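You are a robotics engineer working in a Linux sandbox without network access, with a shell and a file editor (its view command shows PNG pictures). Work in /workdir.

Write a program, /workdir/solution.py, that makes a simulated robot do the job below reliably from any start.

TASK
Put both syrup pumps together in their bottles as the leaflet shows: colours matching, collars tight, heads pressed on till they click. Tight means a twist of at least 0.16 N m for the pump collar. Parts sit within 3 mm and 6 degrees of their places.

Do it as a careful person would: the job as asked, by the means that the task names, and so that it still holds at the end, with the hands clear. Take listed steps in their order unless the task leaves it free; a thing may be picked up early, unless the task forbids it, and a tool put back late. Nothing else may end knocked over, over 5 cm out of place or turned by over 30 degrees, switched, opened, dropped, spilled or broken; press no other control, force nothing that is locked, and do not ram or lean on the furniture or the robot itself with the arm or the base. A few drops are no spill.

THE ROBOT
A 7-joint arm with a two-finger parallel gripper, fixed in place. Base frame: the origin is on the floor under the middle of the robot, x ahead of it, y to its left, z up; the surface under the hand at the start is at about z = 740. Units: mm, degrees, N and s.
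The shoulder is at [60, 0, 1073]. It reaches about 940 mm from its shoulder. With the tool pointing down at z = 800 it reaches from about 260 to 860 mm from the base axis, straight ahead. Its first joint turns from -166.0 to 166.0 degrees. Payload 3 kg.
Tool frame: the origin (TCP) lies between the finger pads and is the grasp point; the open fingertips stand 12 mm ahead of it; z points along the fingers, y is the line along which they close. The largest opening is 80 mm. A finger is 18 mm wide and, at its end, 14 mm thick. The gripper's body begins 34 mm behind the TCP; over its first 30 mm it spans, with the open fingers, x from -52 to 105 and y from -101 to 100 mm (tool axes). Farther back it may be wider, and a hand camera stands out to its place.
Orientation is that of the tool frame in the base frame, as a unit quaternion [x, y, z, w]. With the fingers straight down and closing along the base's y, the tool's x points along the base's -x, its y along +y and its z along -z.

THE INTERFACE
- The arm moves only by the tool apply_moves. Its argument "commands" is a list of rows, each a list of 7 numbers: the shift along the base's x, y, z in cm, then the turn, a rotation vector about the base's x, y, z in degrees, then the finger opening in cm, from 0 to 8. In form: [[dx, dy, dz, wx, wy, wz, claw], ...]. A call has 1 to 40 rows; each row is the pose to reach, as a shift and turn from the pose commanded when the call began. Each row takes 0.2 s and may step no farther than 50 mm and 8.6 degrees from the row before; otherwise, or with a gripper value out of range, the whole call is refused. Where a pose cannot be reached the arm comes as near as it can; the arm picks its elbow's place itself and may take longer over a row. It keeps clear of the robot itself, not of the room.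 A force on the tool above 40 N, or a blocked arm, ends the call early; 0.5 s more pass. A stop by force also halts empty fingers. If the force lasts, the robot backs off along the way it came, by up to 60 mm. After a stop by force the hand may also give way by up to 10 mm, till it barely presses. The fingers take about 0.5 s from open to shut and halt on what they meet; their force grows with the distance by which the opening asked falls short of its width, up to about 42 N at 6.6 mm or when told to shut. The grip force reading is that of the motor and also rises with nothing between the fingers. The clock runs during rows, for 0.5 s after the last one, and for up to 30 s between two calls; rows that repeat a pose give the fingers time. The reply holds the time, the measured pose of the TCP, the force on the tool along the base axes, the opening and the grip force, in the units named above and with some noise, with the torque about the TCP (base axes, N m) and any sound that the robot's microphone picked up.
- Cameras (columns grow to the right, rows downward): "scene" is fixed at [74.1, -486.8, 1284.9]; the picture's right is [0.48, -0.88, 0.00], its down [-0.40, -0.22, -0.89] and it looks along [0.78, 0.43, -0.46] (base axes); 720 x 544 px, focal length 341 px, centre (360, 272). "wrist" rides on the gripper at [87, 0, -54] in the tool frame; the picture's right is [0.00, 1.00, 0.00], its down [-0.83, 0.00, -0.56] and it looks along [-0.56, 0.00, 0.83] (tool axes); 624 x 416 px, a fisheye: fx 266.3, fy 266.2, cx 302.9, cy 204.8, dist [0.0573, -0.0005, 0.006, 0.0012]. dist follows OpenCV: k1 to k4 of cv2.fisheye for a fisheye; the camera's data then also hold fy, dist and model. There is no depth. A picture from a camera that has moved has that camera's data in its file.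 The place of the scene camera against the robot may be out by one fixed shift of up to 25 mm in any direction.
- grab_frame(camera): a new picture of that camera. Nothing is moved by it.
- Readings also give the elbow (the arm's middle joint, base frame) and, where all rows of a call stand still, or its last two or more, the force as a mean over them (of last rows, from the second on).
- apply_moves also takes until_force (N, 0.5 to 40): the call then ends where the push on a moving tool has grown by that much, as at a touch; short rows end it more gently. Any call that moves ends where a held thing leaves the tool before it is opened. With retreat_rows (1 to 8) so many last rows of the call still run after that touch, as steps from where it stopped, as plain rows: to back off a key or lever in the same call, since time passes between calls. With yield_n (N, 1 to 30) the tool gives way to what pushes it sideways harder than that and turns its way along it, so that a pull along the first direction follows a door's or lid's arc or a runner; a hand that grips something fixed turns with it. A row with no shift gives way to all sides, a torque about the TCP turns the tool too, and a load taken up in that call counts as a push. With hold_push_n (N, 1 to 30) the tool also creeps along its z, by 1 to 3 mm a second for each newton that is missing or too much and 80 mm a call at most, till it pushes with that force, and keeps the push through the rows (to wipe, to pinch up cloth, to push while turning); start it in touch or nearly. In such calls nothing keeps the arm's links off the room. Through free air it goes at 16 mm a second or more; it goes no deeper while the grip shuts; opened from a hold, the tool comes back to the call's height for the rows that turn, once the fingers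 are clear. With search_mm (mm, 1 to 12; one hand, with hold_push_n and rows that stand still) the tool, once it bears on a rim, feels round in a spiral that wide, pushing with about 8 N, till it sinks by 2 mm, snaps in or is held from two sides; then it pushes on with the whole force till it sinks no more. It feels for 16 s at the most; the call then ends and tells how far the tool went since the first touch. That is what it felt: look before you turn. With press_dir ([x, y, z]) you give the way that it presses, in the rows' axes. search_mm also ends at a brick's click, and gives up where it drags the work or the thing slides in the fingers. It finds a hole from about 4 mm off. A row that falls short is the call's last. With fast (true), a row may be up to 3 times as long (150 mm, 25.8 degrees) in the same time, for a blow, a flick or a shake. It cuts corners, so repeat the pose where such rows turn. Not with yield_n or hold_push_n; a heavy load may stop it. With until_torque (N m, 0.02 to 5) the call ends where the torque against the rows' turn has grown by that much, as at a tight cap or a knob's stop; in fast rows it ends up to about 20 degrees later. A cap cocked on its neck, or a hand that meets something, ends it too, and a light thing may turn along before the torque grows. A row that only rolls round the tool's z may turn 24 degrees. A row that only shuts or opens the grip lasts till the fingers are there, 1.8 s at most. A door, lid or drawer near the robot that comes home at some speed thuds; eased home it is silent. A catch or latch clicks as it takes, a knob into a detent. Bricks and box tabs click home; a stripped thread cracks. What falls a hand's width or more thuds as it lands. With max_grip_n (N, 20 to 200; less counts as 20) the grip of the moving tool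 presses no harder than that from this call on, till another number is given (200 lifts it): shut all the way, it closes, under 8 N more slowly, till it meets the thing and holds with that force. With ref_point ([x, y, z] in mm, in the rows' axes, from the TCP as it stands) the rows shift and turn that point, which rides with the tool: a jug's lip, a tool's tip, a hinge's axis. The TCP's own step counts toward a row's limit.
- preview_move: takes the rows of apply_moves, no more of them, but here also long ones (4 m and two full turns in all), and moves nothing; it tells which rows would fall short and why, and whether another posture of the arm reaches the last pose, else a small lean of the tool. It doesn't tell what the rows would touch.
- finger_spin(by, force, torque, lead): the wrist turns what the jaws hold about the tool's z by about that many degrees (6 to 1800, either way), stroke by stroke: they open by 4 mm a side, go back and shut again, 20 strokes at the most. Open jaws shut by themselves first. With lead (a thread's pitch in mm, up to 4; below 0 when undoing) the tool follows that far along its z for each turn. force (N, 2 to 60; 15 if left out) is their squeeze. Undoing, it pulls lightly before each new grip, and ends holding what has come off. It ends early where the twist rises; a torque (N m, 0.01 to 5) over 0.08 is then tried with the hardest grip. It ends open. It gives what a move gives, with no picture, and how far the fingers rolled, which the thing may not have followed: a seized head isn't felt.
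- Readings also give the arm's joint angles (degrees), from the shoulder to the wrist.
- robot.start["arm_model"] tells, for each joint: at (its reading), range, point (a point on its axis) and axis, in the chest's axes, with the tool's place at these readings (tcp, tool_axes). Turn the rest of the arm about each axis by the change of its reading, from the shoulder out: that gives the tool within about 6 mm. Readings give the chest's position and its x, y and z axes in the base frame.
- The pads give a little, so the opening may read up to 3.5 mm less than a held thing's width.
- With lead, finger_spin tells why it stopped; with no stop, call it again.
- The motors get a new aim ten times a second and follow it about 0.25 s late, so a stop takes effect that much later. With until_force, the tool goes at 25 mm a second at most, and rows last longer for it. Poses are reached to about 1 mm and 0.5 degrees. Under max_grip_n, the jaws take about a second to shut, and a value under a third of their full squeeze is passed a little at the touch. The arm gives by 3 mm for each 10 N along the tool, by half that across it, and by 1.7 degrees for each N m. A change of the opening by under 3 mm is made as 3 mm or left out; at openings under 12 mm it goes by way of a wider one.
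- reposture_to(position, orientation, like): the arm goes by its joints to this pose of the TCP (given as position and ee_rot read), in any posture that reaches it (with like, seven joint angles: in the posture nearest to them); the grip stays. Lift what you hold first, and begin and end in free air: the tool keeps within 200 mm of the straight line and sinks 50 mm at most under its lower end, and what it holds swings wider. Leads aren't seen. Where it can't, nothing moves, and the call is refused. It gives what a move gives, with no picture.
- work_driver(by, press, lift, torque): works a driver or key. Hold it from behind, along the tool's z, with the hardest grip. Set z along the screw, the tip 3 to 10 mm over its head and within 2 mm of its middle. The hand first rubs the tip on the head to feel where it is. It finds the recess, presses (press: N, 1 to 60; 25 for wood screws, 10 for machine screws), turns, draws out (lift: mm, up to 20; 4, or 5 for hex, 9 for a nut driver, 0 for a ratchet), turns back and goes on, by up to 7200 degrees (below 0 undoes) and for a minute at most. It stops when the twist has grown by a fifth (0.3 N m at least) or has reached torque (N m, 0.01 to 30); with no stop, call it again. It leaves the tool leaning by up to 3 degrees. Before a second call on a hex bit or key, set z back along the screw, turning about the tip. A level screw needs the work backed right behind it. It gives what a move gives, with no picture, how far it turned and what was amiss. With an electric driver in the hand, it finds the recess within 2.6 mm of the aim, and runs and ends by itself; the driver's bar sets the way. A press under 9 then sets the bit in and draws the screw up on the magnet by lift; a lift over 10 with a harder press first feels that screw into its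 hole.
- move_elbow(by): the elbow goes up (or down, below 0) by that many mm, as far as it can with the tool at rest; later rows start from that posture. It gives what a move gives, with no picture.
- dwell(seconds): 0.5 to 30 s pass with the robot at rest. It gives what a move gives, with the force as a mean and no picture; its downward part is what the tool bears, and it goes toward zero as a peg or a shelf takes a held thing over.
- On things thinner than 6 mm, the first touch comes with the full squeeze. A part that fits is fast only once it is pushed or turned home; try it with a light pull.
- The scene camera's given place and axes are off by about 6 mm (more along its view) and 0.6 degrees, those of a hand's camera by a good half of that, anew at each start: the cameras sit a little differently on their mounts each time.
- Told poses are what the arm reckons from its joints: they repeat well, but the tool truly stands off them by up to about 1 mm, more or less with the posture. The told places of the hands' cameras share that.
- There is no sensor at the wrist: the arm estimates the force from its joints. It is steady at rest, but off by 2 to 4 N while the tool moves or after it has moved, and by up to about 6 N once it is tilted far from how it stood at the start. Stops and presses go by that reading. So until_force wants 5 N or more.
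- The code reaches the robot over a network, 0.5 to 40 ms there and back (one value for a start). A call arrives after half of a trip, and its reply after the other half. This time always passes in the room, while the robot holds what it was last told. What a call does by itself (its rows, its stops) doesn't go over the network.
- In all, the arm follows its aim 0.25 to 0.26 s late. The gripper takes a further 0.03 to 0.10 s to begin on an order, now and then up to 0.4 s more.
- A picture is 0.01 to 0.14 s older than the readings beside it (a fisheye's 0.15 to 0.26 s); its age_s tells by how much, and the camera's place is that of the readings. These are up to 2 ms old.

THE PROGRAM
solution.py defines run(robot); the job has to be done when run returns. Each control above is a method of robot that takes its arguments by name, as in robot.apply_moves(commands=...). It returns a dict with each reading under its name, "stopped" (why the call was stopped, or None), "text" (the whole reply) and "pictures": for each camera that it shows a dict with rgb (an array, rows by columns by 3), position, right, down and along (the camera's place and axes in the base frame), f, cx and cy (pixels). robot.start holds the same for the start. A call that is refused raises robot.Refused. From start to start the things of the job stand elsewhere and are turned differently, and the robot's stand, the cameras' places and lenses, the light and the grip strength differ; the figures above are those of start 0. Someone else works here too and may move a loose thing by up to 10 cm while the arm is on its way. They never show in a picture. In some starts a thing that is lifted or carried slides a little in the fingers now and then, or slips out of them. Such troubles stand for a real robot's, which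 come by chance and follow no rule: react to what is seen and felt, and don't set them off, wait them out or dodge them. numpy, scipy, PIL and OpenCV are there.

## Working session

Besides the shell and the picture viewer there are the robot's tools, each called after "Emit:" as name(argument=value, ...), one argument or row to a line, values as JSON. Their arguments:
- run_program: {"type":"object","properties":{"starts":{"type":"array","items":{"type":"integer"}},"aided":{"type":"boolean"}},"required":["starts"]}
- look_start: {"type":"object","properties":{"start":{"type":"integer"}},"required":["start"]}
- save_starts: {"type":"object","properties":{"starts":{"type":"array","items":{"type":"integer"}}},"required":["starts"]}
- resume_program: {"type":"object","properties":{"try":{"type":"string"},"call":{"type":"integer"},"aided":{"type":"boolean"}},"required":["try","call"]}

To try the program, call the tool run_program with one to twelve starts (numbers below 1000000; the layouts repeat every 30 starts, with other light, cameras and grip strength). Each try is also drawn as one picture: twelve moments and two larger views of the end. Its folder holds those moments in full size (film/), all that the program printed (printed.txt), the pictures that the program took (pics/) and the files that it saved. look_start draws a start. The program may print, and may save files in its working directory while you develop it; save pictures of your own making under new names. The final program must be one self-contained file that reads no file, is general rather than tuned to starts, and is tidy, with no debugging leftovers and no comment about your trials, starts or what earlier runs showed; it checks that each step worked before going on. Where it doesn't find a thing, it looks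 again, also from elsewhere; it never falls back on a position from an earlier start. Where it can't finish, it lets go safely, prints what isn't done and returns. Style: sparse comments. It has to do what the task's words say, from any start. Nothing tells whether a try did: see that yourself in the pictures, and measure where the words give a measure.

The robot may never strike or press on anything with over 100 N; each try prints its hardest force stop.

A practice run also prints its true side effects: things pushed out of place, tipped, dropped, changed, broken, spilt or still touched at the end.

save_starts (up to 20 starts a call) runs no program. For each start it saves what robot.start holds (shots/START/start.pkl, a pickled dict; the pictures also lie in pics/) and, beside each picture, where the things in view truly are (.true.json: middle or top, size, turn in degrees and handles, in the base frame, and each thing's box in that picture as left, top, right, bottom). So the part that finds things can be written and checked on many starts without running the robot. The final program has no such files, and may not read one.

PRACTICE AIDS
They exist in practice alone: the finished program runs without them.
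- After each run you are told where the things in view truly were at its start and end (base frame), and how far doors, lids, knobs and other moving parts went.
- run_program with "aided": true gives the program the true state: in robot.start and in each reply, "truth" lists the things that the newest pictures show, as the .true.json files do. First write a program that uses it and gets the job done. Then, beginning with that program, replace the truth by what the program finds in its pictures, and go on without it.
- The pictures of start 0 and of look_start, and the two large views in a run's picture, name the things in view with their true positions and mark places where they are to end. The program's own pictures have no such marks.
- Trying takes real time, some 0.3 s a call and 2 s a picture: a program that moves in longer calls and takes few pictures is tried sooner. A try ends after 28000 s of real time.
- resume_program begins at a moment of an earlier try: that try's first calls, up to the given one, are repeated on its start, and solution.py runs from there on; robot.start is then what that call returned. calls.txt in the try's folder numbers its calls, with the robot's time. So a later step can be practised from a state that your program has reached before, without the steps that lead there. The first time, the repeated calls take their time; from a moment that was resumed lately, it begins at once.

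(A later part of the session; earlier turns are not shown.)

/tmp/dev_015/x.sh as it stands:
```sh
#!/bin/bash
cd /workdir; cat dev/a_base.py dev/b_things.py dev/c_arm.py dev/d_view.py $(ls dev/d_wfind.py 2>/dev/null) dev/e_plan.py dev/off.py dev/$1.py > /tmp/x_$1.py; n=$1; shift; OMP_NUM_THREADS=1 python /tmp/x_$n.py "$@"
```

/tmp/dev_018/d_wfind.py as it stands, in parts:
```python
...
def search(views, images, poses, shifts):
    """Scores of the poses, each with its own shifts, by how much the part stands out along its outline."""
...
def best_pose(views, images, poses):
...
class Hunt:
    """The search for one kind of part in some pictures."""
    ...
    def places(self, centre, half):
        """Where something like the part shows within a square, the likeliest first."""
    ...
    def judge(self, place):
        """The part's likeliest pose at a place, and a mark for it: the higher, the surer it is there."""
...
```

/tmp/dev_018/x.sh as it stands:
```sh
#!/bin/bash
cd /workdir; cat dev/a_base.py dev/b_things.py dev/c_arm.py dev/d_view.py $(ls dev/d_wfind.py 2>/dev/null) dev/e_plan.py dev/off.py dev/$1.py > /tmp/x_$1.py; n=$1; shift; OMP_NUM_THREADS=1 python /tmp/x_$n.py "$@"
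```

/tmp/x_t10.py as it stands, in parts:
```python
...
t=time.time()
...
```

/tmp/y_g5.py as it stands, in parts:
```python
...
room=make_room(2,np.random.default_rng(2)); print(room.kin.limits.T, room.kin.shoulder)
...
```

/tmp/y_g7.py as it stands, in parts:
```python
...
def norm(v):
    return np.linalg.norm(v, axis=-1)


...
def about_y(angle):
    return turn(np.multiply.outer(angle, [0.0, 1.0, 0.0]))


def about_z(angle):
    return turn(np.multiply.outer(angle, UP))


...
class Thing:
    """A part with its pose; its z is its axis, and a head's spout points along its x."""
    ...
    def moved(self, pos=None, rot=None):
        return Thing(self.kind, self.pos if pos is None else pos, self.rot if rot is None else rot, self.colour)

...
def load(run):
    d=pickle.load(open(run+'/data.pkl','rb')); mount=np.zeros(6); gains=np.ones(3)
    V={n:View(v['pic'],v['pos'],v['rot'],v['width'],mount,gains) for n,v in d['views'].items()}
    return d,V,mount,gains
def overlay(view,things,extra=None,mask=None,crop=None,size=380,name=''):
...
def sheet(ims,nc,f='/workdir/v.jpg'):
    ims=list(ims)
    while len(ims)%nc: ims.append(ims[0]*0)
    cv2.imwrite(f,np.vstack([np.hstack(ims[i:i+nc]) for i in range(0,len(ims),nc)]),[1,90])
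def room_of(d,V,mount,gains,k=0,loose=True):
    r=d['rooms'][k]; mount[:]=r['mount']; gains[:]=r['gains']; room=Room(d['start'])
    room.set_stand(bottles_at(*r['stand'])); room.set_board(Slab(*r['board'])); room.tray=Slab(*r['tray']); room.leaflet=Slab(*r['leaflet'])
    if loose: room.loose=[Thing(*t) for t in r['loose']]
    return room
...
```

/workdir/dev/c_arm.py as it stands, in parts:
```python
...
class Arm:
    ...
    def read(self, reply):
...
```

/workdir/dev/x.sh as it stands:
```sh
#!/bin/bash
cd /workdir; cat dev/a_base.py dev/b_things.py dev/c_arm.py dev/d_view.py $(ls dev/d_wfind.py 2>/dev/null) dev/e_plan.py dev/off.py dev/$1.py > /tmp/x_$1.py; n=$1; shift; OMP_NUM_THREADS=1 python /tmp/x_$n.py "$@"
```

View /workdir/v.jpg

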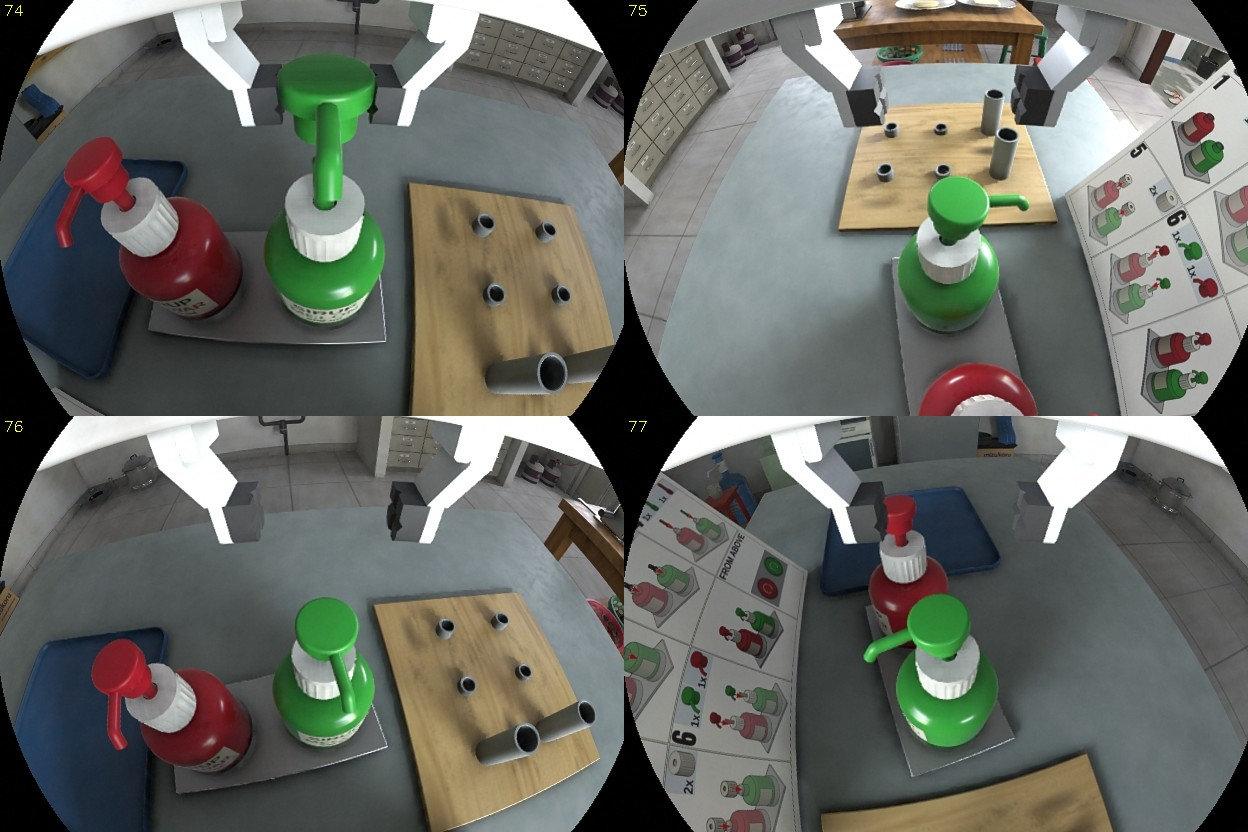

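```bash
cd /workdir; for s in 37 39; do awk '/^## head red/{p=1} /^## head green/{p=0} p' runs/020_start$s/log.txt | grep -v "  view\|travel\|posture" | cut -c1-175 | awk '/MEND/{m=1} m||!/rows/' | head -48; done
```

```text
## head red 548.0 call 220
  grasp red head cost 2.2 lean 0.0 h 18.0 open 51.2 [539.9 379.1 762. ] [  0.   0. -10.] [10.   0.3  0. ]
  before grasp [1.4 1.5 0. ] [-0.  -0.1 -1.6] 0.86 1.00 err [1.3 0.7 0. ] tilt 0 yaw 90.0
  held [-0.1  0.  17.9] [ -0.  -0. -10.] 32.4
  in hand [ 1.  -0.2  2.7] [-0.2  0.9  0.3] 0.67 err [-1.  -3.3  0.9] tilt 2 yaw -80.0 nominal err [-0.3 -2.9  3.3] tilt 2 yaw -80.0
  SLID? [ 1.  -0.2  2.7] [-0.2  0.9  0.3] 0.72 err [-1.  -3.3  0.9] tilt 2 yaw -80.0
  stack [0.1 0.3 0. ] 0.74 0.37
  lowered to 912.3 [-1.3 -0.6  1.9] 32.2
  pressed 906.2 [-1.1  0.1 14.1] True
  follow [0.5 0.3 0. ] [0.2 0.2 0. ] 0.79
  inspect red head [-0.2  0.1 -1. ] [ 0.1  0.8 -8.4] 0.82 err [1.  0.6 0.2] tilt 1 yaw -80.0
  MEND
  grasp red head cost 2.9 lean 0.0 h 18.0 open 51.2 [543.9 101.  923. ] [ -0.1   0.  -10. ] [-9.9 -1.6  0.1]
  rows 11  [544.4 101.3 962.8] off [-0.   0.4 -0.2] F [-0.6  1.6  1.6] w 52.2 t 594.4 AG 117.5  
  before grasp [-0.6  0.1  0.1] [-0.  -0.1  1.7] 0.75 1.00 err [0.5 0.2 0.3] tilt 1 yaw -80.0
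  rows 2  [543.5 100.7 954.6] off [-0.2 -0.3 -0.4] F [-0.9  1.2  1.2] w 52.2 t 595.7 AG 120.7  
  rows 12 {'until_force': 9} [543.1 101.2 923. ] off [-0.2  0.1 -0. ] F [-0.2  0.9  3. ] w 52.2 t 598.6 AG 89.7  
  rows 2  [543.1 101.2 923.1] off [-0.2  0.1  0.1] F [-0.3  1.   3.1] w 32.4 t 599.7 AG 89.7  
  held [-0.2 -0.  17.9] [  0.   0. -10.] 32.4
  rows 2  [544.  100.9 923.4] off [0.3 0.  0.3] F [0.3 0.6 1.4] w 32.4 t 600.7 AG 89.1  
  rows 2 {'until_force': 7} [544.  101.  923.4] off [0.3 0.1 0.5] F [0.5 0.6 1.6] w 32.4 t 601.6 AG 89.1  
  lowered to 905.5 [0.5 0.6 1.6] 32.4
  rows 3  [543.9 101.3 923.2] off [0.2 0.4 3.2] F [0.3 0.3 7.7] w 32.4 t 602.8 AG 89.7  
  rows 3  [544.6 101.1 922.7] off [0.9 0.2 5.7] F [-1.4  1.1 14.7] w 32.4 t 603.9 AG 89.9  
  rows 3  [545.1 101.  922.5] off [1.4 0.1 8.5] F [-3.1  1.1 20.9] w 32.4 t 605.1 AG 89.0  
  rows 3  [545.5 101.4 922.4] off [ 1.8  0.5 11.4] F [-3.8  0.9 26.5] w 32.4 t 606.2 AG 88.5  
  rows 3  [546.1 101.8 922. ] off [ 2.4  0.9 14. ] F [-3.1  0.6 30.4] w 32.4 t 607.4 AG 88.2  
  rows 3  [546.6 101.7 919.9] off [ 2.9  0.8 14.9] F [-2.   1.4 32.5] w 32.4 t 608.5 AG 86.6  
  pressed 902.0 [-2.   1.4 32.5] True
  rows 2  [546.4 101.8 920.9] off [-0.2  0.1  0.7] F [-0.6  1.3  4.1] w 32.4 t 609.5 AG 87.1  
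  rows 2  [546.4 102.  920. ] off [-0.1  0.3 -0.4] F [-0.6  2.   2.2] w 49.6 t 610.6 AG 85.8  
  rows 4  [546.3 101.7 960. ] off [-0.2 -0.  -0.3] F [-2.   0.7 -0.8] w 49.6 t 612.0 AG 126.2  
## head red 612.0 call 260
  rows 14  [543.5 100.7 994.3] off [-0.3 -0.2 -0.7] F [-0.9 -0.1  1.4] w 49.6 t 615.4 AG 149.2  
  rows 13  [543.6 101.1 994.6] off [-0.2  0.2 -0.4] F [-1.6  1.9  0.9] w 49.6 t 618.9 AG 148.9  
  rows 13  [543.5 101.1 994.8] off [-0.3  0.2 -0.2] F [-0.5  0.3  0.9] w 49.6 t 622.4 AG 149.7  
  follow [0.1 0.5 0. ] [-0.3  0.4  0. ] 0.82
  inspect red head [-0.2  0.  -0.9] [-0.2  1.6 -1.9] 0.81 err [ 0.5 -0.1 -0.5] tilt 1 yaw -74.0
## head red 518.6 call 204
  grasp red head cost 2.2 lean 0.0 h 18.0 open 51.2 [589.5 380.  762. ] [  0.   0. -10.] [10.   0.1  0. ]
  before grasp [0.9 0.1 0.1] [0.  0.  0.1] 0.78 1.00 err [0.4 0.3 0.1] tilt 0 yaw 90.0
  held [ 0.5  0.  17.5] [ -0.  -0. -10.] 32.5
  in hand [0.3 0.1 0.6] [ 0.2 -0.3 -1.8] 0.70 err [-1.6  0.3  0.2] tilt 1 yaw -164.0 nominal err [-1.9 -0.3  0.9] tilt 1 yaw -164.0
  stack [ 0.5 -0.3  0. ] 0.78 0.37
  lowered to 911.0 [-1.7  3.6  0.9] 32.2
  pressed 905.4 [-1.1  3.1 10.8] True
  follow [ 0.7 -0.6  0. ] [0.4 0.2 0. ] 0.83
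  inspect red head [ 1.1 -0.7 -0.8] [ 0.5  0.4 -5.3] 0.80 err [-0.4 -0.1 -0.6] tilt 1 yaw -163.0
  MEND
  grasp red head cost 2.6 lean 0.0 h 18.0 open 51.2 [801.1  80.5 923.2] [ -0.1   0.1 -10. ] [ 3.  -9.6 -0.1]
  rows 5  [801.2  80.  963.4] off [-0.2 -0.2  0.2] F [-0.3  0.7  0.9] w 52.2 t 567.3 AG 118.3  
  before grasp [0.  0.  0.1] [-0.  -0.  -0.1] 0.75 1.00 err [-0.4 -0.1 -0.5] tilt 1 yaw -163.0
  rows 2  [801.8  80.4 955.8] off [0.5 0.1 0.6] F [-1.5  2.2  0.9] w 52.2 t 568.5 AG 122.2  
  rows 12 {'until_force': 9} [800.8  81.3 923.3] off [-0.3  0.8  0.1] F [-0.6  1.5  0.3] w 52.2 t 571.5 AG 89.5  
  rows 2  [800.8  80.8 923.1] off [-0.2  0.1 -0.2] F [-1.7  1.9  0.4] w 32.5 t 573.1 AG 89.2  
  held [ 0.8  0.  17.9] [  0.  -0. -10.] 32.5
  rows 2  [799.   81.5 923.5] off [-0.5 -0.6  0.4] F [-1.6  0.1 -1.9] w 32.5 t 574.1 AG 90.2  
  rows 2 {'until_force': 7} [799.4  82.4 923.1] off [-0.1  0.3  0.2] F [-1.3 -0.9 -0.4] w 32.5 t 575.0 AG 89.1  
  lowered to 905.2 [-1.3 -0.9 -0.4] 32.5
  rows 3  [799.8  82.4 922.9] off [0.3 0.2 2.9] F [-1.9 -0.9  4.2] w 32.5 t 576.2 AG 89.9  
  rows 3  [800.4  82.6 923. ] off [0.9 0.4 6. ] F [-2.1 -1.1  8.6] w 32.5 t 577.3 AG 88.1  
  rows 3  [800.6  82.4 922.8] off [1.1 0.2 8.8] F [-2.3  0.1 13.4] w 32.5 t 578.5 AG 88.4  
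  rows 3  [801.3  82.1 922.7] off [ 1.8 -0.1 11.7] F [-3.  -0.5 16.9] w 32.5 t 579.6 AG 88.8  
  rows 3  [801.2  82.2 922.6] off [ 1.7 -0.  14.6] F [-3.3 -0.5 21.9] w 32.5 t 580.7 AG 88.1  
  rows 3  [801.4  82.2 922.4] off [ 1.9 -0.  17.4] F [-4.6 -0.6 26.9] w 32.5 t 581.9 AG 87.6  
  rows 3  [801.9  82.3 921.6] off [ 2.4  0.1 19.6] F [-4.8 -0.8 30.6] w 32.5 t 583.0 AG 86.7  
  rows 3  [802.5  82.5 919.8] off [ 3.   0.3 20.8] F [-3.8 -0.6 33.2] w 32.5 t 584.1 AG 86.0  
  pressed 901.9 [-3.8 -0.6 33.2] True
  rows 2  [802.7  82.6 920.9] off [0.2 0.1 0.8] F [-0.5  1.   3.9] w 32.5 t 585.1 AG 87.1  
  rows 2  [802.6  82.4 919.6] off [ 0.1 -0.1 -0.7] F [0.  1.1 2.4] w 49.6 t 586.2 AG 85.9  
  rows 3  [802.7  82.7 960. ] off [ 0.2  0.1 -0.1] F [-1.3  1.2  0.4] w 49.6 t 587.4 AG 126.3  
## head red 587.4 call 249
  rows 8  [799.5  81.7 994.7] off [-0.3  0.3 -0.3] F [1.1 2.2 0.3] w 49.6 t 589.6 AG 147.9  
  rows 13  [799.9  81.3 994.5] off [ 0.1 -0.1 -0.5] F [ 0.5 -0.3  0.6] w 49.6 t 593.1 AG 148.6  
  rows 13  [800.   82.1 994.8] off [ 0.2  0.7 -0.2] F [-1.4  0.7  0. ] w 49.6 t 596.6 AG 147.8  
  follow [ 0.4 -0.1  0. ] [0.  0.7 0. ] 0.87
  inspect red head [ 0.4  0.1 -0.6] [0.2 0.9 0.6] 0.77 err [-0.5  0.2 -0.5] tilt 0 yaw -157.0
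```

```bash
cd /workdir; grep -n "  view\|judge barrel" runs/020_start38/log.txt | head -50 | cut -c1-90 | awk '{printf "%s; ", $0} END{print ""}' | sed 's/real [0-9]*//g; s/  */ /g'; cat dev/d_wfind.py | sed -n '1,/^class Hunt/p'; cat > dev/t10.py <<'EOF'
d,V,mount,gains=load('runs/020_start38'); room=room_of(d,V,mount,gains)
b=Thing('barrel',[0,0,0],about_z(-12)@about_y(97)); b=b.moved(np.array([833,268,762.])-b.middle)
sheet([overlay(V[i],[],crop=(b.middle,100),size=400,name=str(i)) for i in range(5,17)],4)
EOF
dev/x.sh t10
```

```text
5: view 0 ; 8: view 1 ; 14: view 2 ; 18: view 3 ; 21: view 4 ; 24: view 5 ; 32: view 6 ; 35: view 7 ; 38: view 8 ; 44: view 9 ; 48: view 10 ; 51: view 11 ; 54: view 12 ; 60: view 13 ; 81: judge barrel [659. 379. 760.3] [-1.7 -9.8 0.9] 0.68 1.45; 83: judge barrel [832.4 269.6 761.4] [ 9.8 -1.8 -1.3] 0.47 1.16; 84: judge barrel [817.2 269.2 762.5] [-9.7 2. -1.4] 0.44 0.65; 85: judge barrel [790.7 -38.5 760.6] [ 1.3 -9.9 -0.6] 0.41 0.62; 86: judge barrel [790.5 156.6 757.7] [-9.8 1.9 0.2] 0.29 0.40; 87: judge barrel [738.5 308.7 768. ] [-9.4 -2.6 -2. ] 0.31 0.55; 88: judge barrel [788.1 166. 753.2] [-9.9 0.2 1.1] 0.27 0.38; 91: view 14 ; 100: view 15 ; 101: judge barrel [836.6 275.8 754.2] [ 9.7 -2.3 -0.8] 0.52 1.01; 104: view 16 ; 107: view 17 ; 108: judge barrel [803.5 273.1 762.2] [-10. -0. 0.3] 0.36 0.58; 111: view 18 ; 114: view 19 ; 115: judge barrel [807.6 -23.6 746.7] [-0. -9.9 1.2] 0.40 0.61; 126: view 20 ; 129: view 21 ; 132: view 22 ; 135: view 23 ; 136: judge barrel [824.4 267.8 765. ] [-9.7 1.9 -1.7] 0.41 0.60; 137: judge barrel [821.3 266.7 764.9] [-9.9 1.2 -1.1] 0.43 0.62; 138: judge barrel [744.6 311.1 757.9] [-9.8 -1.2 1.3] 0.33 0.52; 139: judge barrel [806.4 167.1 760.5] [-10. -0.1 -0.8] 0.33 0.47; 140: judge barrel [735.9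 307.4 760.4] [-9.8 -1.7 1.3] 0.33 0.62; 143: view 24 ; 146: view 25 ; 149: view 26 ; 152: view 27 ; 153: judge barrel [830.5 263.7 770.7] [-9.9 1.3 -0.9] 0.46 0.68; 158: view 28 ; 168: view 29 ; 179: view 30 ; 182: view 31 ; 185: view 32 ; 191: view 33 ; 
# ---------------------------------------------------------------- finding

def blur(image, size):
    """A Gaussian blur that passes over blanks."""
    known = np.isfinite(image).astype(np.float32)
    return cv2.GaussianBlur(np.nan_to_num(image), (0, 0), size) / (cv2.GaussianBlur(known, (0, 0), size) + 1e-6)


def from_above(views, images, centre, half, step, heights, spot=None):
    """The images merged into one plan of a square; with a spot size, only spots that large remain."""
    across = np.arange(-half, half + 1, step, dtype=float)
    points = np.stack(np.meshgrid(centre[0] + across, centre[1] + across, indexing="ij"), -1)
    total, count = 0, 1e-3
    for (view, image), z in itertools.product(zip(views, images), heights):
        layer = np.dstack([points, np.full(points.shape[:2], z)])
        value, distance = pick(image, view.project(layer)), norm(layer - view.eye)
        weight = np.isfinite(value) * ramp((view.eye[2] - z) / distance, 0.3, 0.6) * 300 / distance / len(heights)
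        if spot:
            value = np.clip(blur(value, spot / step) - blur(value, 3.5 * spot / step), -0.3, 0.7)
        total, count = total + weight * np.nan_to_num(value), count + weight
    return points, (total / (count + 0.15)).astype(np.float32)


def best_placing(points, plans, templates, yaws):
    """Where and how turned the templates, lists of offsets and weights, gather most from the plans."""
    step, best = points[1, 0, 0] - points[0, 0, 0], (-np.inf, None, None)
    for yaw in yaws:
        score = 0
        for plan, (offsets, weights) in zip(plans, templates):
            cells = np.rint((offsets @ about_z(yaw).T)[:, :2] / step).astype(int)
            size = np.abs(cells).max()
            kernel = np.zeros((2 * size + 1,) * 2, np.float32)
            np.add.at(kernel, tuple((cells + size).T), weights)
            score = score + cv2.filter2D(plan, -1, kernel, borderType=cv2.BORDER_CONSTANT)
        if score.max() > best[0]:
            best = (score.max(), points.reshape(-1, 2)[score.argmax()], yaw)
    return best


def find_stand(views, centre, half):
    plans = [from_above(views, [v.masked(colour) for v in views], centre, half, 5, (822,))
             for colour in ("red", "green")]
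    ring = level(np.arange(0, 360, 15.0))
    templates = [(np.vstack([r * ring for r in (20, 32, 62)]) + [side, 0, 0], np.repeat([1, 1, -1], 24) / 96)
                 for side in (-62, 62)]
    score, centre, yaw = best_placing(plans[0][0], [p for _, p in plans], templates, np.arange(0, 360, 4.0))
    log("stand", score, centre, yaw)
    return fit_stand(views, bottles_at(centre, yaw), 12) if score > 0.5 else None


def fit_stand(views, things, reach, others=()):
    """Fits the two bottles, and the parts that follow them in the list, as one body."""
    centre = (things[0].pos + things[1].pos) / 2
    return fit(views, lambda x: [t.carried([*x[:2], 0], about_z(x[2]), centre) for t in things],
               (reach, reach, reach / 2), others, reach * np.array([1, 0.7, 0.5, 0.4]))


def calibrate(views, bottles):
    """Finds the camera's mount together with the bottles."""
    (centre, yaw), mount = stand_pose(bottles), views[0].mount

    def model(x):
        mount[:] = x[:6]
        return bottles_at(centre + x[6:8], yaw + x[8])

    bottles = fit(views, model, (6, 6, 6, 0.4, 0.4, 0.4, 8, 8, 4), reaches=(14, 10, 7, 5, 4, 3, 2, 1.5, 1, 1))
    for view in views:
        view.maps.clear()
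    return bottles


def find_slab(views, cue, top, centre):
    images, yaw = [v.masked(cue) for v in views], 0
    for half, step, yaws, width in ((600, 5, np.arange(0, 180, 2.0), 5), (260, 2, np.arange(-2, 2.1, 0.5), 2.5)):
        points, plan = from_above(views, images, centre, half, step, (750,))
        bands = [Slab((0, 0), 0, (300 + 2 * d, 280 + 2 * d), 0).rim(10) for d in (-40, -14, -width, width, 14)]
        weights = np.concatenate([np.full(len(b), w / len(b) / 3) for b, w in zip(bands, (1, 1, 1, -1, -1))])
        score, centre, yaw = best_placing(points, [plan], [(np.vstack(bands), weights)], yaw + yaws)
    log("slab", cue, score, centre, yaw)
    return Slab(centre, yaw, (300, 280), top) if score > 0.3 else None


def fit_board(views, rough, turns=(0, 90, 180, 270)):
    """The board's exact place and its way round, by the holders on it."""
    found = []
    for yaw in rough.yaw + np.array(turns):
        fixed = fit(views, lambda x: holders(Slab(rough.centre[:2] + x[:2], yaw + x[2], (300, 280), BOARD)), (6, 6, 2),
                    reaches=(10, 7, 5, 3, 2))
        found.append((support(fixed, views)[0], len(found), fixed))
    log("board", [round(f[0], 2) for f in found])
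    share, _, fixed = max(found)
    yaw = heading(fixed[0].pos - fixed[4].pos)
    centre = (fixed[0].pos + fixed[1].pos) / 2 - 80 * level(yaw)
    return Slab(centre, yaw, (300, 280), BOARD) if share > 0.35 else None


def find_leaflet(views, board, stand):
    """The leaflet stands behind the work, on the side of the board's tubes."""
    slopes = []
    for view in views:
        light = cv2.GaussianBlur(view.map("pale"), (0, 0), 1.2)
        slope = np.dstack([cv2.Sobel(light, -1, 1, 0), cv2.Sobel(light, -1, 0, 1)]) / 8
        slopes.append(slope / (norm(slope)[..., None] + 0.08) * view.map("open")[..., None])
    centre = board.at(270.0, (np.append(stand, 0) - board.centre) @ level(board.yaw + 90), 0.0)
    yaw, score = board.yaw + 180, 0
    for half, step, swing in ((150, 5, 8), (8, 2, 2)):
        shifts = np.stack(grid(*[np.arange(-half, half + 1.0, step)] * 2, [0.0]), 1)
        found = []
        for a in yaw + np.linspace(-swing, swing, 9):
            points, outward = (v[16::2] for v in leaflet_edges(Slab(centre, a, (193, 420), 1005)))
            total, count = 0, 10
            for view, slope in zip(views, slopes):
                along = view.project(points + np.cross(outward, np.cross(outward[0], outward[8]))) - view.project(points)
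                pixels = view.project(points + shifts[:, None])
                total = total + np.abs((pick(slope, pixels) * (unit(along)[:, ::-1] * [1, -1])).sum(-1)).sum(1)
                count = count + pick(view.map("open"), pixels).sum(1)
            found.append(((total / count).max(), a, (total / count).argmax()))
        score, yaw, i = max(found)
        centre = centre + shifts[i]
    log("leaflet", score)
    return Slab(centre, yaw, (193, 420), 1005) if score > 0.3 else None


# size of the spot that a part makes, its height on the axis, and its axis' height when it lies
SPOTS = {"barrel": (8, -18, 13.5), "spring": (5, 15, 7.7), "plunger": (5, 22, 7.2), "collar": (12, 16.5, 21.5),
         "head": (10, 12, 17)}


def resting(room, kind, colour, place):
    """The ways in which a part may rest at a place, each as a list of poses."""
    _, height, lift = SPOTS[kind]
    ground = np.array([*place[:2], room.floor(place)])
    yaws = np.arange(0, 180 if kind == "spring" else 360, {"barrel": 6.0, "head": 10.0}.get(kind, 15.0))
    ways = [[Thing(kind, ground + lift * UP - height * level(a), about_z(a) @ about_y(90) @ about_z(roll), colour)
             for a in yaws] for roll in ((73, -73) if kind == "head" else [0])]
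    if kind != "barrel":
        ways.append([Thing(kind, ground, about_z(a), colour) for a in (yaws if kind == "head" else [0.0])])
    if kind == "head":
        ways.append([head.flipped() for head in ways[-1]])
    return ways


def search(views, images, poses, shifts):
    """Scores of the poses, each with its own shifts, by how much the part stands out along its outline."""
    pos, rot, shape = np.array([p.pos for p in poses]), np.array([p.rot for p in poses]), poses[0].shape
    middle = np.array([p.middle for p in poses])[:, None]
    total, count = 0, 0
    for view, image in zip(views, images):
        local, normals, _, outline = shape.contour(((view.eye - pos)[:, None] @ rot)[:, 0], 5.0)
        distance = norm(middle[0, 0] - view.eye)
        moves = (view.project(middle + shifts) - view.project(middle))[:, :, None]
        inner, outer = (pick(image, view.project((local + d * normals) @ rot.transpose(0, 2, 1) + pos[:, None])[:, None]
                             + moves) for d in (-2.8, 2.2 + distance / 300))
        contrast = np.clip(inner - outer, -0.5, 1)
        weight = outline[:, None] / outline.sum(1)[:, None, None] * 300 / distance
        total = total + (weight * np.nan_to_num(contrast)).sum(2)
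        count = count + (weight * np.isfinite(contrast)).sum(2)
    return total / ((count if shape.spout is None else count.max()) + 0.4)


def best_pose(views, images, poses):
    kind = poses[0].kind
    along, across = grid(np.arange(-28.0, 29, 4) if kind == "barrel" else np.arange(-12.0, 13, 3), np.arange(-12.0, 13, 3))
    yaws = np.array([heading(p.axis) for p in poses])[:, None]
    shifts = along[:, None] * level(yaws) + across[:, None] * level(yaws + 90)
    scores = search(views, images, poses, shifts)
    i, j = np.unravel_index(scores.argmax(), scores.shape)
    part = poses[i].carried(shifts[i, j], np.eye(3))
    lying, across = abs(part.axis[2]) < 0.7, np.cross(UP, part.axis)
    swings = itertools.product([0, -4, 4][:1 + 2 * (lying or kind == "head")], [0, -7, 7][:1 + 2 * lying],
                               [0, -14, 14][:1 + 2 * (lying and kind == "head")])
    poses = [part.carried(0, about_z(a) @ turn(b * across) @ turn(c * part.axis), part.at(SPOTS[kind][1]))
             for a, b, c in swings]
    shifts = np.stack(grid(*[np.arange(-4.5, 5, 1.5)] * 2, [-6.0, -3, 0, 3] if len(views) > 1 else [0.0]), 1)
    scores = search(views, images, poses, np.tile(shifts, (len(poses), 1, 1))) - np.abs(shifts[:, 2]) / 300
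    i, j = np.unravel_index(scores.argmax(), scores.shape)
    score, part = scores[i, j], poses[i].carried(shifts[j], np.eye(3))
    if kind == "spring" and abs(part.axis[2]) < 0.7:
        # a long edge scores as well beyond the ends
        score -= max(0, search(views, images, [part], np.outer([-32, 32], part.axis)[None]).max())
    return score, part


def settle(room, part, views, others):
    """The exact pose of a part that rests on the table."""
    if abs(part.axis[2]) < 0.95:
        options = dict(shifts=(5, 5, 3), turns=(5, 5, 5), others=others, pivot=part.at(SPOTS[part.kind][1]))
        part = adjust(part, views, **options)
        slides = (0, -6, 6, -12, 12, -18, 18)[:7 if part.kind == "barrel" else 3]
        return likeliest([part.moved(part.at(s)) for s in slides], views, reaches=(4, 2.5, 1.5, 1), **options)[1]
    spin = (0, 0, 8 * (part.kind == "head"))
    part = adjust(part, views, (5, 5, 4 * (len(views) > 1)), spin, others)
    drops = room.floor(part.pos + 4 * level(np.arange(0, 360, 45.0))) - part.skin()[:, 2].min()
    part = adjust(part.carried(drops[np.abs(drops).argmin()] * UP, np.eye(3)), views, (3, 3, 0), spin, others,
                  reaches=(3, 2, 1))
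    share = support([part], views, others)[0]
    if share < 0.75 and part.kind in ("collar", "head") and len(views) > 1:
        # it may stand aslant on an edge
        aslant = [part.carried(3 * UP, turn(12 * level(a)), part.middle) for a in range(0, 360, 90)]
        part = max((share + 0.12, part), likeliest(aslant, views, (4, 4, 4), (10, 10, spin[2]), others),
                   key=lambda f: f[0])[1]
    return part


def coils(view, spring):
    """How clearly a picture shows stripes of the spring's pitch on it."""
    side = heading((view.eye - spring.pos) @ spring.rot)
    a, h = np.meshgrid(side + np.arange(-60, 61, 12.0), np.arange(1, 29.1, 0.5), indexing="ij")
    pixels = view.project((7 * level(a) + h[..., None] * UP) @ spring.rot.T + spring.pos).astype(np.float32)
    light = cv2.remap(view.map("light"), pixels[..., 0], pixels[..., 1], cv2.INTER_CUBIC)
    light -= ndimage.gaussian_filter1d(light, 4, 1)
    return 1.4 * np.abs((light * np.exp(2j * np.pi * h / 4.5)).mean(1)).mean() / (light.std() + 0.02)


def holed(views, collar):
    """How well the pictures bear out that the small hole is in a collar's top, from -1 to 1."""
    r, a = grid((1.5, 4, 12, 15), np.arange(0, 360, 15.0))
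    total, count, face = 0, 0.2, (r[:, None] * level(a)) @ collar.rot.T
    for view, (height, side) in itertools.product(views, ((0, -1), (33, 1))):
        middle = collar.at(height)
        weight = ramp(side * unit(view.eye - middle) @ collar.axis, 0.25, 0.55)
        weight *= pick(view.map("open"), view.project(middle))
        light = pick(view.map("light"), view.project(middle + face))
        dark = np.percentile(light[r > 8], 25) - np.percentile(light[r < 8], 15)
        total, count = total + side * weight * (2 * ramp(dark, 0.15, 0.4) - 1), count + weight
    return total / count


def clutter(view, barrel):
    """How much fine detail a picture shows in a barrel's mouth."""
    light = cv2.GaussianBlur(view.map("light"), (0, 0), 0.8) - cv2.GaussianBlur(view.map("light"), (0, 0), 2.5)
    r, a = grid(np.arange(1.0, 7), np.arange(0, 360, 10.0))
    return pick(light, view.project(barrel.at(14) + r[:, None] * level(a))).std()


def nearest_views(views, place, count=5):
    worth = [pick(v.map("open"), v.project(place)) / norm(v.eye - place) for v in views]
    return [views[i] for i in np.argsort(worth)[::-1][:count] if worth[i] > 0]


class Hunt:
```

View /workdir/v.jpg

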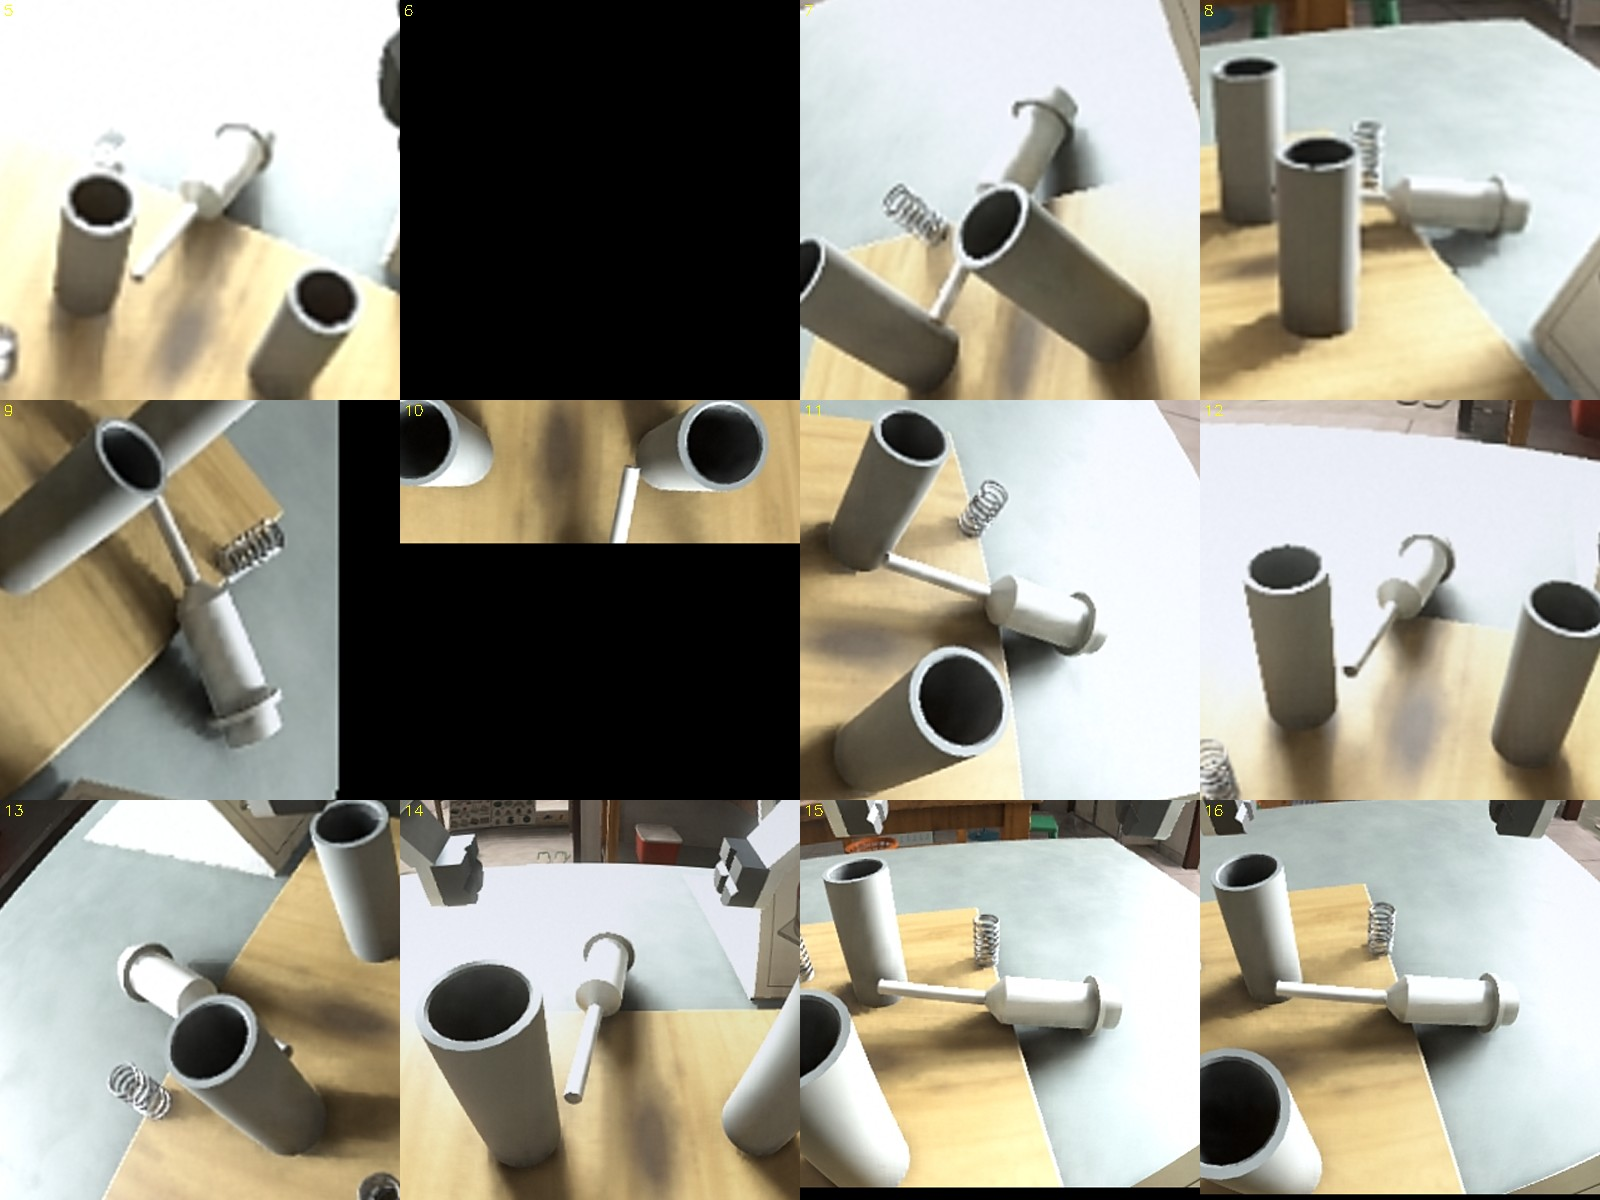

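```bash
cd /workdir; cat dev/t7.py; grep -h "^found" runs/0{18,19,20}_start*/log.txt | sed 's/\[[^]]*\]//g' | awk '{k=$2; if($2=="red"||$2=="green"){k=$3; m=$4} else m=$3; a[k]=a[k]" "m} END{for(k in a) print k, a[k]}' | while read k rest; do echo -n "$k: "; echo $rest | tr ' ' '\n' | sort -n | head -14 | tr '\n' ' '; echo; done
```

```text
import re,glob
ims=[]; J=[]
def log(*a):
    if a[0]=='mouth' and len(sys.argv)>2: J.append(a[1])
    if 'judge' in a[0]: J.append('%d:%s'%(angle_between(a[3],UP),a[4].replace(' ','/').replace('0.','.')))
for f in sorted(glob.glob('runs/017_*')):
    d,V,mount,gains=load(f); k=0
    for l in open(f+'/log.txt'):
        m=re.match(r'SAMPLE (.*?) (\d+) (\d+) \[(.*?)\] (\d+)',l)
        if not m: continue
        k+=1
        if int(m[5])<3 and sys.argv[1:]!=['all']: continue
        room=room_of(d,V,mount,gains,k); c=np.array(m[4].split(),float); i,n=int(m[2]),int(m[3]); w=m[1].split(); kind,col=w[-1],(w[0] if len(w)>1 else None)
        room.loose=[t for t in room.loose if norm(t.middle-c)>25]
        for vs in ([V[j] for j in range(i,i+4)],[V[j] for j in range(i,i+n)]):
            h=Hunt(room,vs,kind,col); P=h.places(c+[40,30,0],320); J.clear(); t0=time.time()
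            j=np.argmin([norm((p-c)[:2]) for p in P]) if P else -1
            mark,part=h.judge(P[j]) if P else (0,None)
            print(f[14:],i,kind,'t'+m[5],'rank',j,'mark %.2f'%mark, part and 'tilt %d err %s'%(angle_between(part.axis,UP),part.middle+(kind=='head')*15*part.rot[:,0]-c),' '.join(J),'%ds'%(time.time()-t0))
            if int(m[5])>3: ims.append(overlay(V[i+n-1],[part] if part else [],crop=(c,45),size=200,name='%s %d t%s'%(f[14:],i,m[5])))
sheet(ims,6)
barrel: 1.26 1.28 1.41 1.41 1.43 1.45 1.46 1.46 1.48 1.49 1.49 1.49 1.50 1.51 
plunger: 1.40 1.41 1.41 1.43 1.43 1.45 1.48 1.51 1.52 1.54 1.55 1.55 1.55 1.55 
spring: 1.34 1.43 1.54 1.57 1.57 1.58 1.62 1.63 1.65 1.65 1.68 1.68 1.70 1.71 
head: 1.44 1.46 1.46 1.47 1.47 1.48 1.51 1.52 1.52 1.54 1.54 1.54 1.54 1.54 
collar: 1.46 1.58 1.58 1.63 1.63 1.64 1.64 1.65 1.65 1.66 1.66 1.66 1.67 1.68 
```

```bash
cd /workdir; cat > dev/t13.py <<'EOF'
# finder benchmark on survey views: x.sh t13 kind part(0/1) variant
import re,glob
def log(*a): pass
kind=sys.argv[1]; GL=float(sys.argv[3])
src=open('/workdir/dev/d_wfind.py').read()
if GL>0:
    s=src[src.index('def search('):src.index('def best_pose(')].replace('contrast = np.clip(inner - outer, -0.5, 1)','contrast = np.clip(np.where((outer > %f) & (inner > outer - 2.2), np.abs(inner - outer), inner - outer), -0.5, 1)'%(np.log(GL+20)/.3)); exec(s)
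runs=sorted(glob.glob('runs/0[12][089]_start*')); runs=[r for r in runs if r[5:8] in('019','020')]
for f in runs[int(sys.argv[2])::2]:
    d,V,mount,gains=load(f); room=room_of(d,V,mount,gains)
    L=open(f+'/log.txt').read(); n=int(re.findall(r'view (\d+)',L[:L.index('     judge')])[-1])+1
    views=[V[i] for i in range(n-11,n)]
    room.loose=[t for t in room.loose if t.kind in('head','collar')]
    T={tuple(t['centre']) for i in range(n-8,n) for t in d['views'][i]['truth'] if kind in t['name']}; T=[np.array(t) for t in T]
    h=Hunt(room,views,kind,None); o=[]; fl=[]; seen=set()
    for k,p in enumerate(h.places(room.board.centre,320)[:6]):
        mark,part=h.judge(p)
        if part is None: continue
        e=[norm(part.middle-t) for t in T]; j=int(np.argmin(e))
        if e[j]<5:
            if j not in seen: o.append('#%d %.2f e%.1f'%(k,mark,e[j])); seen.add(j)
        elif e[j]<40: o.append('(near %.2f e%.0f)'%(mark,e[j]))
        else: fl.append(mark)
    print(f[5:],len(T),' | '.join(o),' false %.2f'%max(fl,default=0),flush=True)
EOF
for v in 0 200; do (dev/x.sh t13 barrel 0 $v > /tmp/b0_$v.txt 2>&1 &) ; sleep 1; dev/x.sh t13 barrel 1 $v > /tmp/b1_$v.txt 2>&1; sleep 15; done; paste <(sort /tmp/b?_0.txt | cut -c1-85 | awk '{printf "%-85s\n",$0}') <(sort /tmp/b?_200.txt | cut -c14-)
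```

```text
019_start11 2 #0 1.59 e0.5 | (near 0.85 e10) | #3 1.03 e1.8  false 0.64              	 #0 1.60 e0.5 | (near 0.85 e10) | #3 1.03 e1.8  false 0.64
019_start18 2 #0 1.65 e0.5 | #1 1.57 e0.7 | (near 0.99 e8)  false 0.78               	 #0 1.65 e0.5 | #1 1.57 e0.7 | (near 0.92 e8)  false 0.78
019_start20 2 #0 1.57 e2.1 | #1 1.59 e1.2  false 0.65                                	 #0 1.57 e2.1 | #1 1.59 e1.2  false 0.71
019_start21 2 #0 1.64 e0.7 | #1 1.57 e0.9 | (near 0.88 e11)  false 0.52              	 #0 1.64 e0.7 | #1 1.59 e0.9 | (near 0.90 e10)  false 0.53
019_start22 2 #0 1.75 e0.8 | #2 1.71 e0.9  false 0.56                                	 #0 1.75 e0.8 | #2 1.71 e0.9  false 0.56
019_start23 2 #0 1.52 e0.7 | (near 0.79 e10) | (near 0.81 e11)  false 0.60           	 #0 1.53 e0.8 | (near 0.80 e10) | #3 0.98 e2.1  false 0.60
019_start24 2 #0 1.56 e0.9 | #3 1.03 e3.3  false 0.63                                	 #0 1.56 e0.9 | (near 0.76 e12)  false 0.62
019_start25 2 #0 1.77 e1.0 | #1 1.27 e0.7  false 0.78                                	 #0 1.77 e1.0 | #1 1.29 e0.7  false 0.78
019_start26 2 #0 1.41 e0.8 | (near 0.76 e15) | #4 1.07 e1.1  false 0.79              	 #0 1.41 e0.8 | (near 0.77 e15) | (near 0.94 e7)  false 0.79
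019_start27 2 #0 1.49 e0.9 | (near 1.04 e12) | #3 1.33 e1.8  false 0.62              	 #0 1.46 e0.9 | (near 1.04 e12) | #3 1.33 e1.8  false 0.62
019_start28 2 #0 1.59 e0.9 | #1 1.46 e2.4 | (near 0.43 e33)  false 0.64              	 #0 1.61 e0.9 | #1 1.46 e2.4 | (near 0.75 e39)  false 0.64
019_start29 2 #0 1.52 e1.0 | #1 1.39 e0.2  false 0.74                                	 #0 1.53 e1.0 | #1 1.40 e0.2  false 0.75
020_start30 2 #0 1.67 e1.0 | #1 1.60 e0.8 | (near 0.89 e10)  false 0.73              	 #0 1.67 e1.0 | #1 1.60 e0.8  false 0.79
020_start31 2 #0 1.69 e1.1 | #2 1.54 e1.4 | (near 0.84 e11)  false 0.69              	 #0 1.69 e1.1 | #2 1.54 e1.4 | (near 0.85 e23)  false 0.70
020_start32 2 #0 1.68 e1.0 | #1 1.46 e0.8 | (near 0.71 e20)  false 0.64              	 #0 1.68 e1.0 | #1 1.46 e0.8 | (near 0.76 e31)  false 0.64
020_start33 2 #0 1.69 e1.0 | #3 1.07 e2.8 | (near 0.81 e13)  false 0.67              	 #0 1.69 e1.0 | #1 1.07 e2.9 | (near 0.89 e13)  false 0.68
020_start36 2 #0 1.26 e1.5 | #1 1.09 e0.8  false 0.76                                	 #0 1.39 e1.5 | #1 1.19 e0.8 | (near 0.54 e12)  false 0.84
020_start37 2 #0 1.77 e0.8 | #2 1.41 e0.8 | (near 0.85 e6) | (near 0.69 e17)  false 0	 #0 1.77 e0.8 | #2 1.41 e0.8 | (near 0.71 e13) | (near 0.85 e6)  false 0.67
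020_start38 2 #0 1.45 e1.6 | #1 1.16 e1.8 | (near 0.65 e16)  false 0.55              	 #0 1.45 e1.6 | (near 0.73 e12) | (near 1.03 e8)  false 0.56
020_start39 2 #0 1.76 e0.7 | #1 1.33 e0.3  false 0.66                                	 #0 1.76 e0.7 | #1 1.46 e0.3  false 0.67
020_start40 2 #0 1.59 e0.9 | #1 1.53 e0.8 | (near 1.07 e11)  false 0.70              	 #0 1.59 e0.9 | #1 1.53 e0.8 | (near 1.07 e11)  false 0.70
020_start42 2 #0 1.69 e1.5 | #1 1.58 e1.4 | (near 1.03 e10)  false 0.53              	 #0 1.69 e1.5 | #1 1.58 e1.4  false 0.65
020_start54 2 #0 1.76 e0.7 | #2 1.38 e2.1  false 0.60                                	 #0 1.76 e0.7 | (near 0.78 e20)  false 0.60
020_start55 2 #0 1.74 e0.5 | #2 1.24 e1.1  false 0.76                                	 #0 1.74 e0.5 | #2 1.09 e2.3 | (near 0.66 e13)  false 0.76
```

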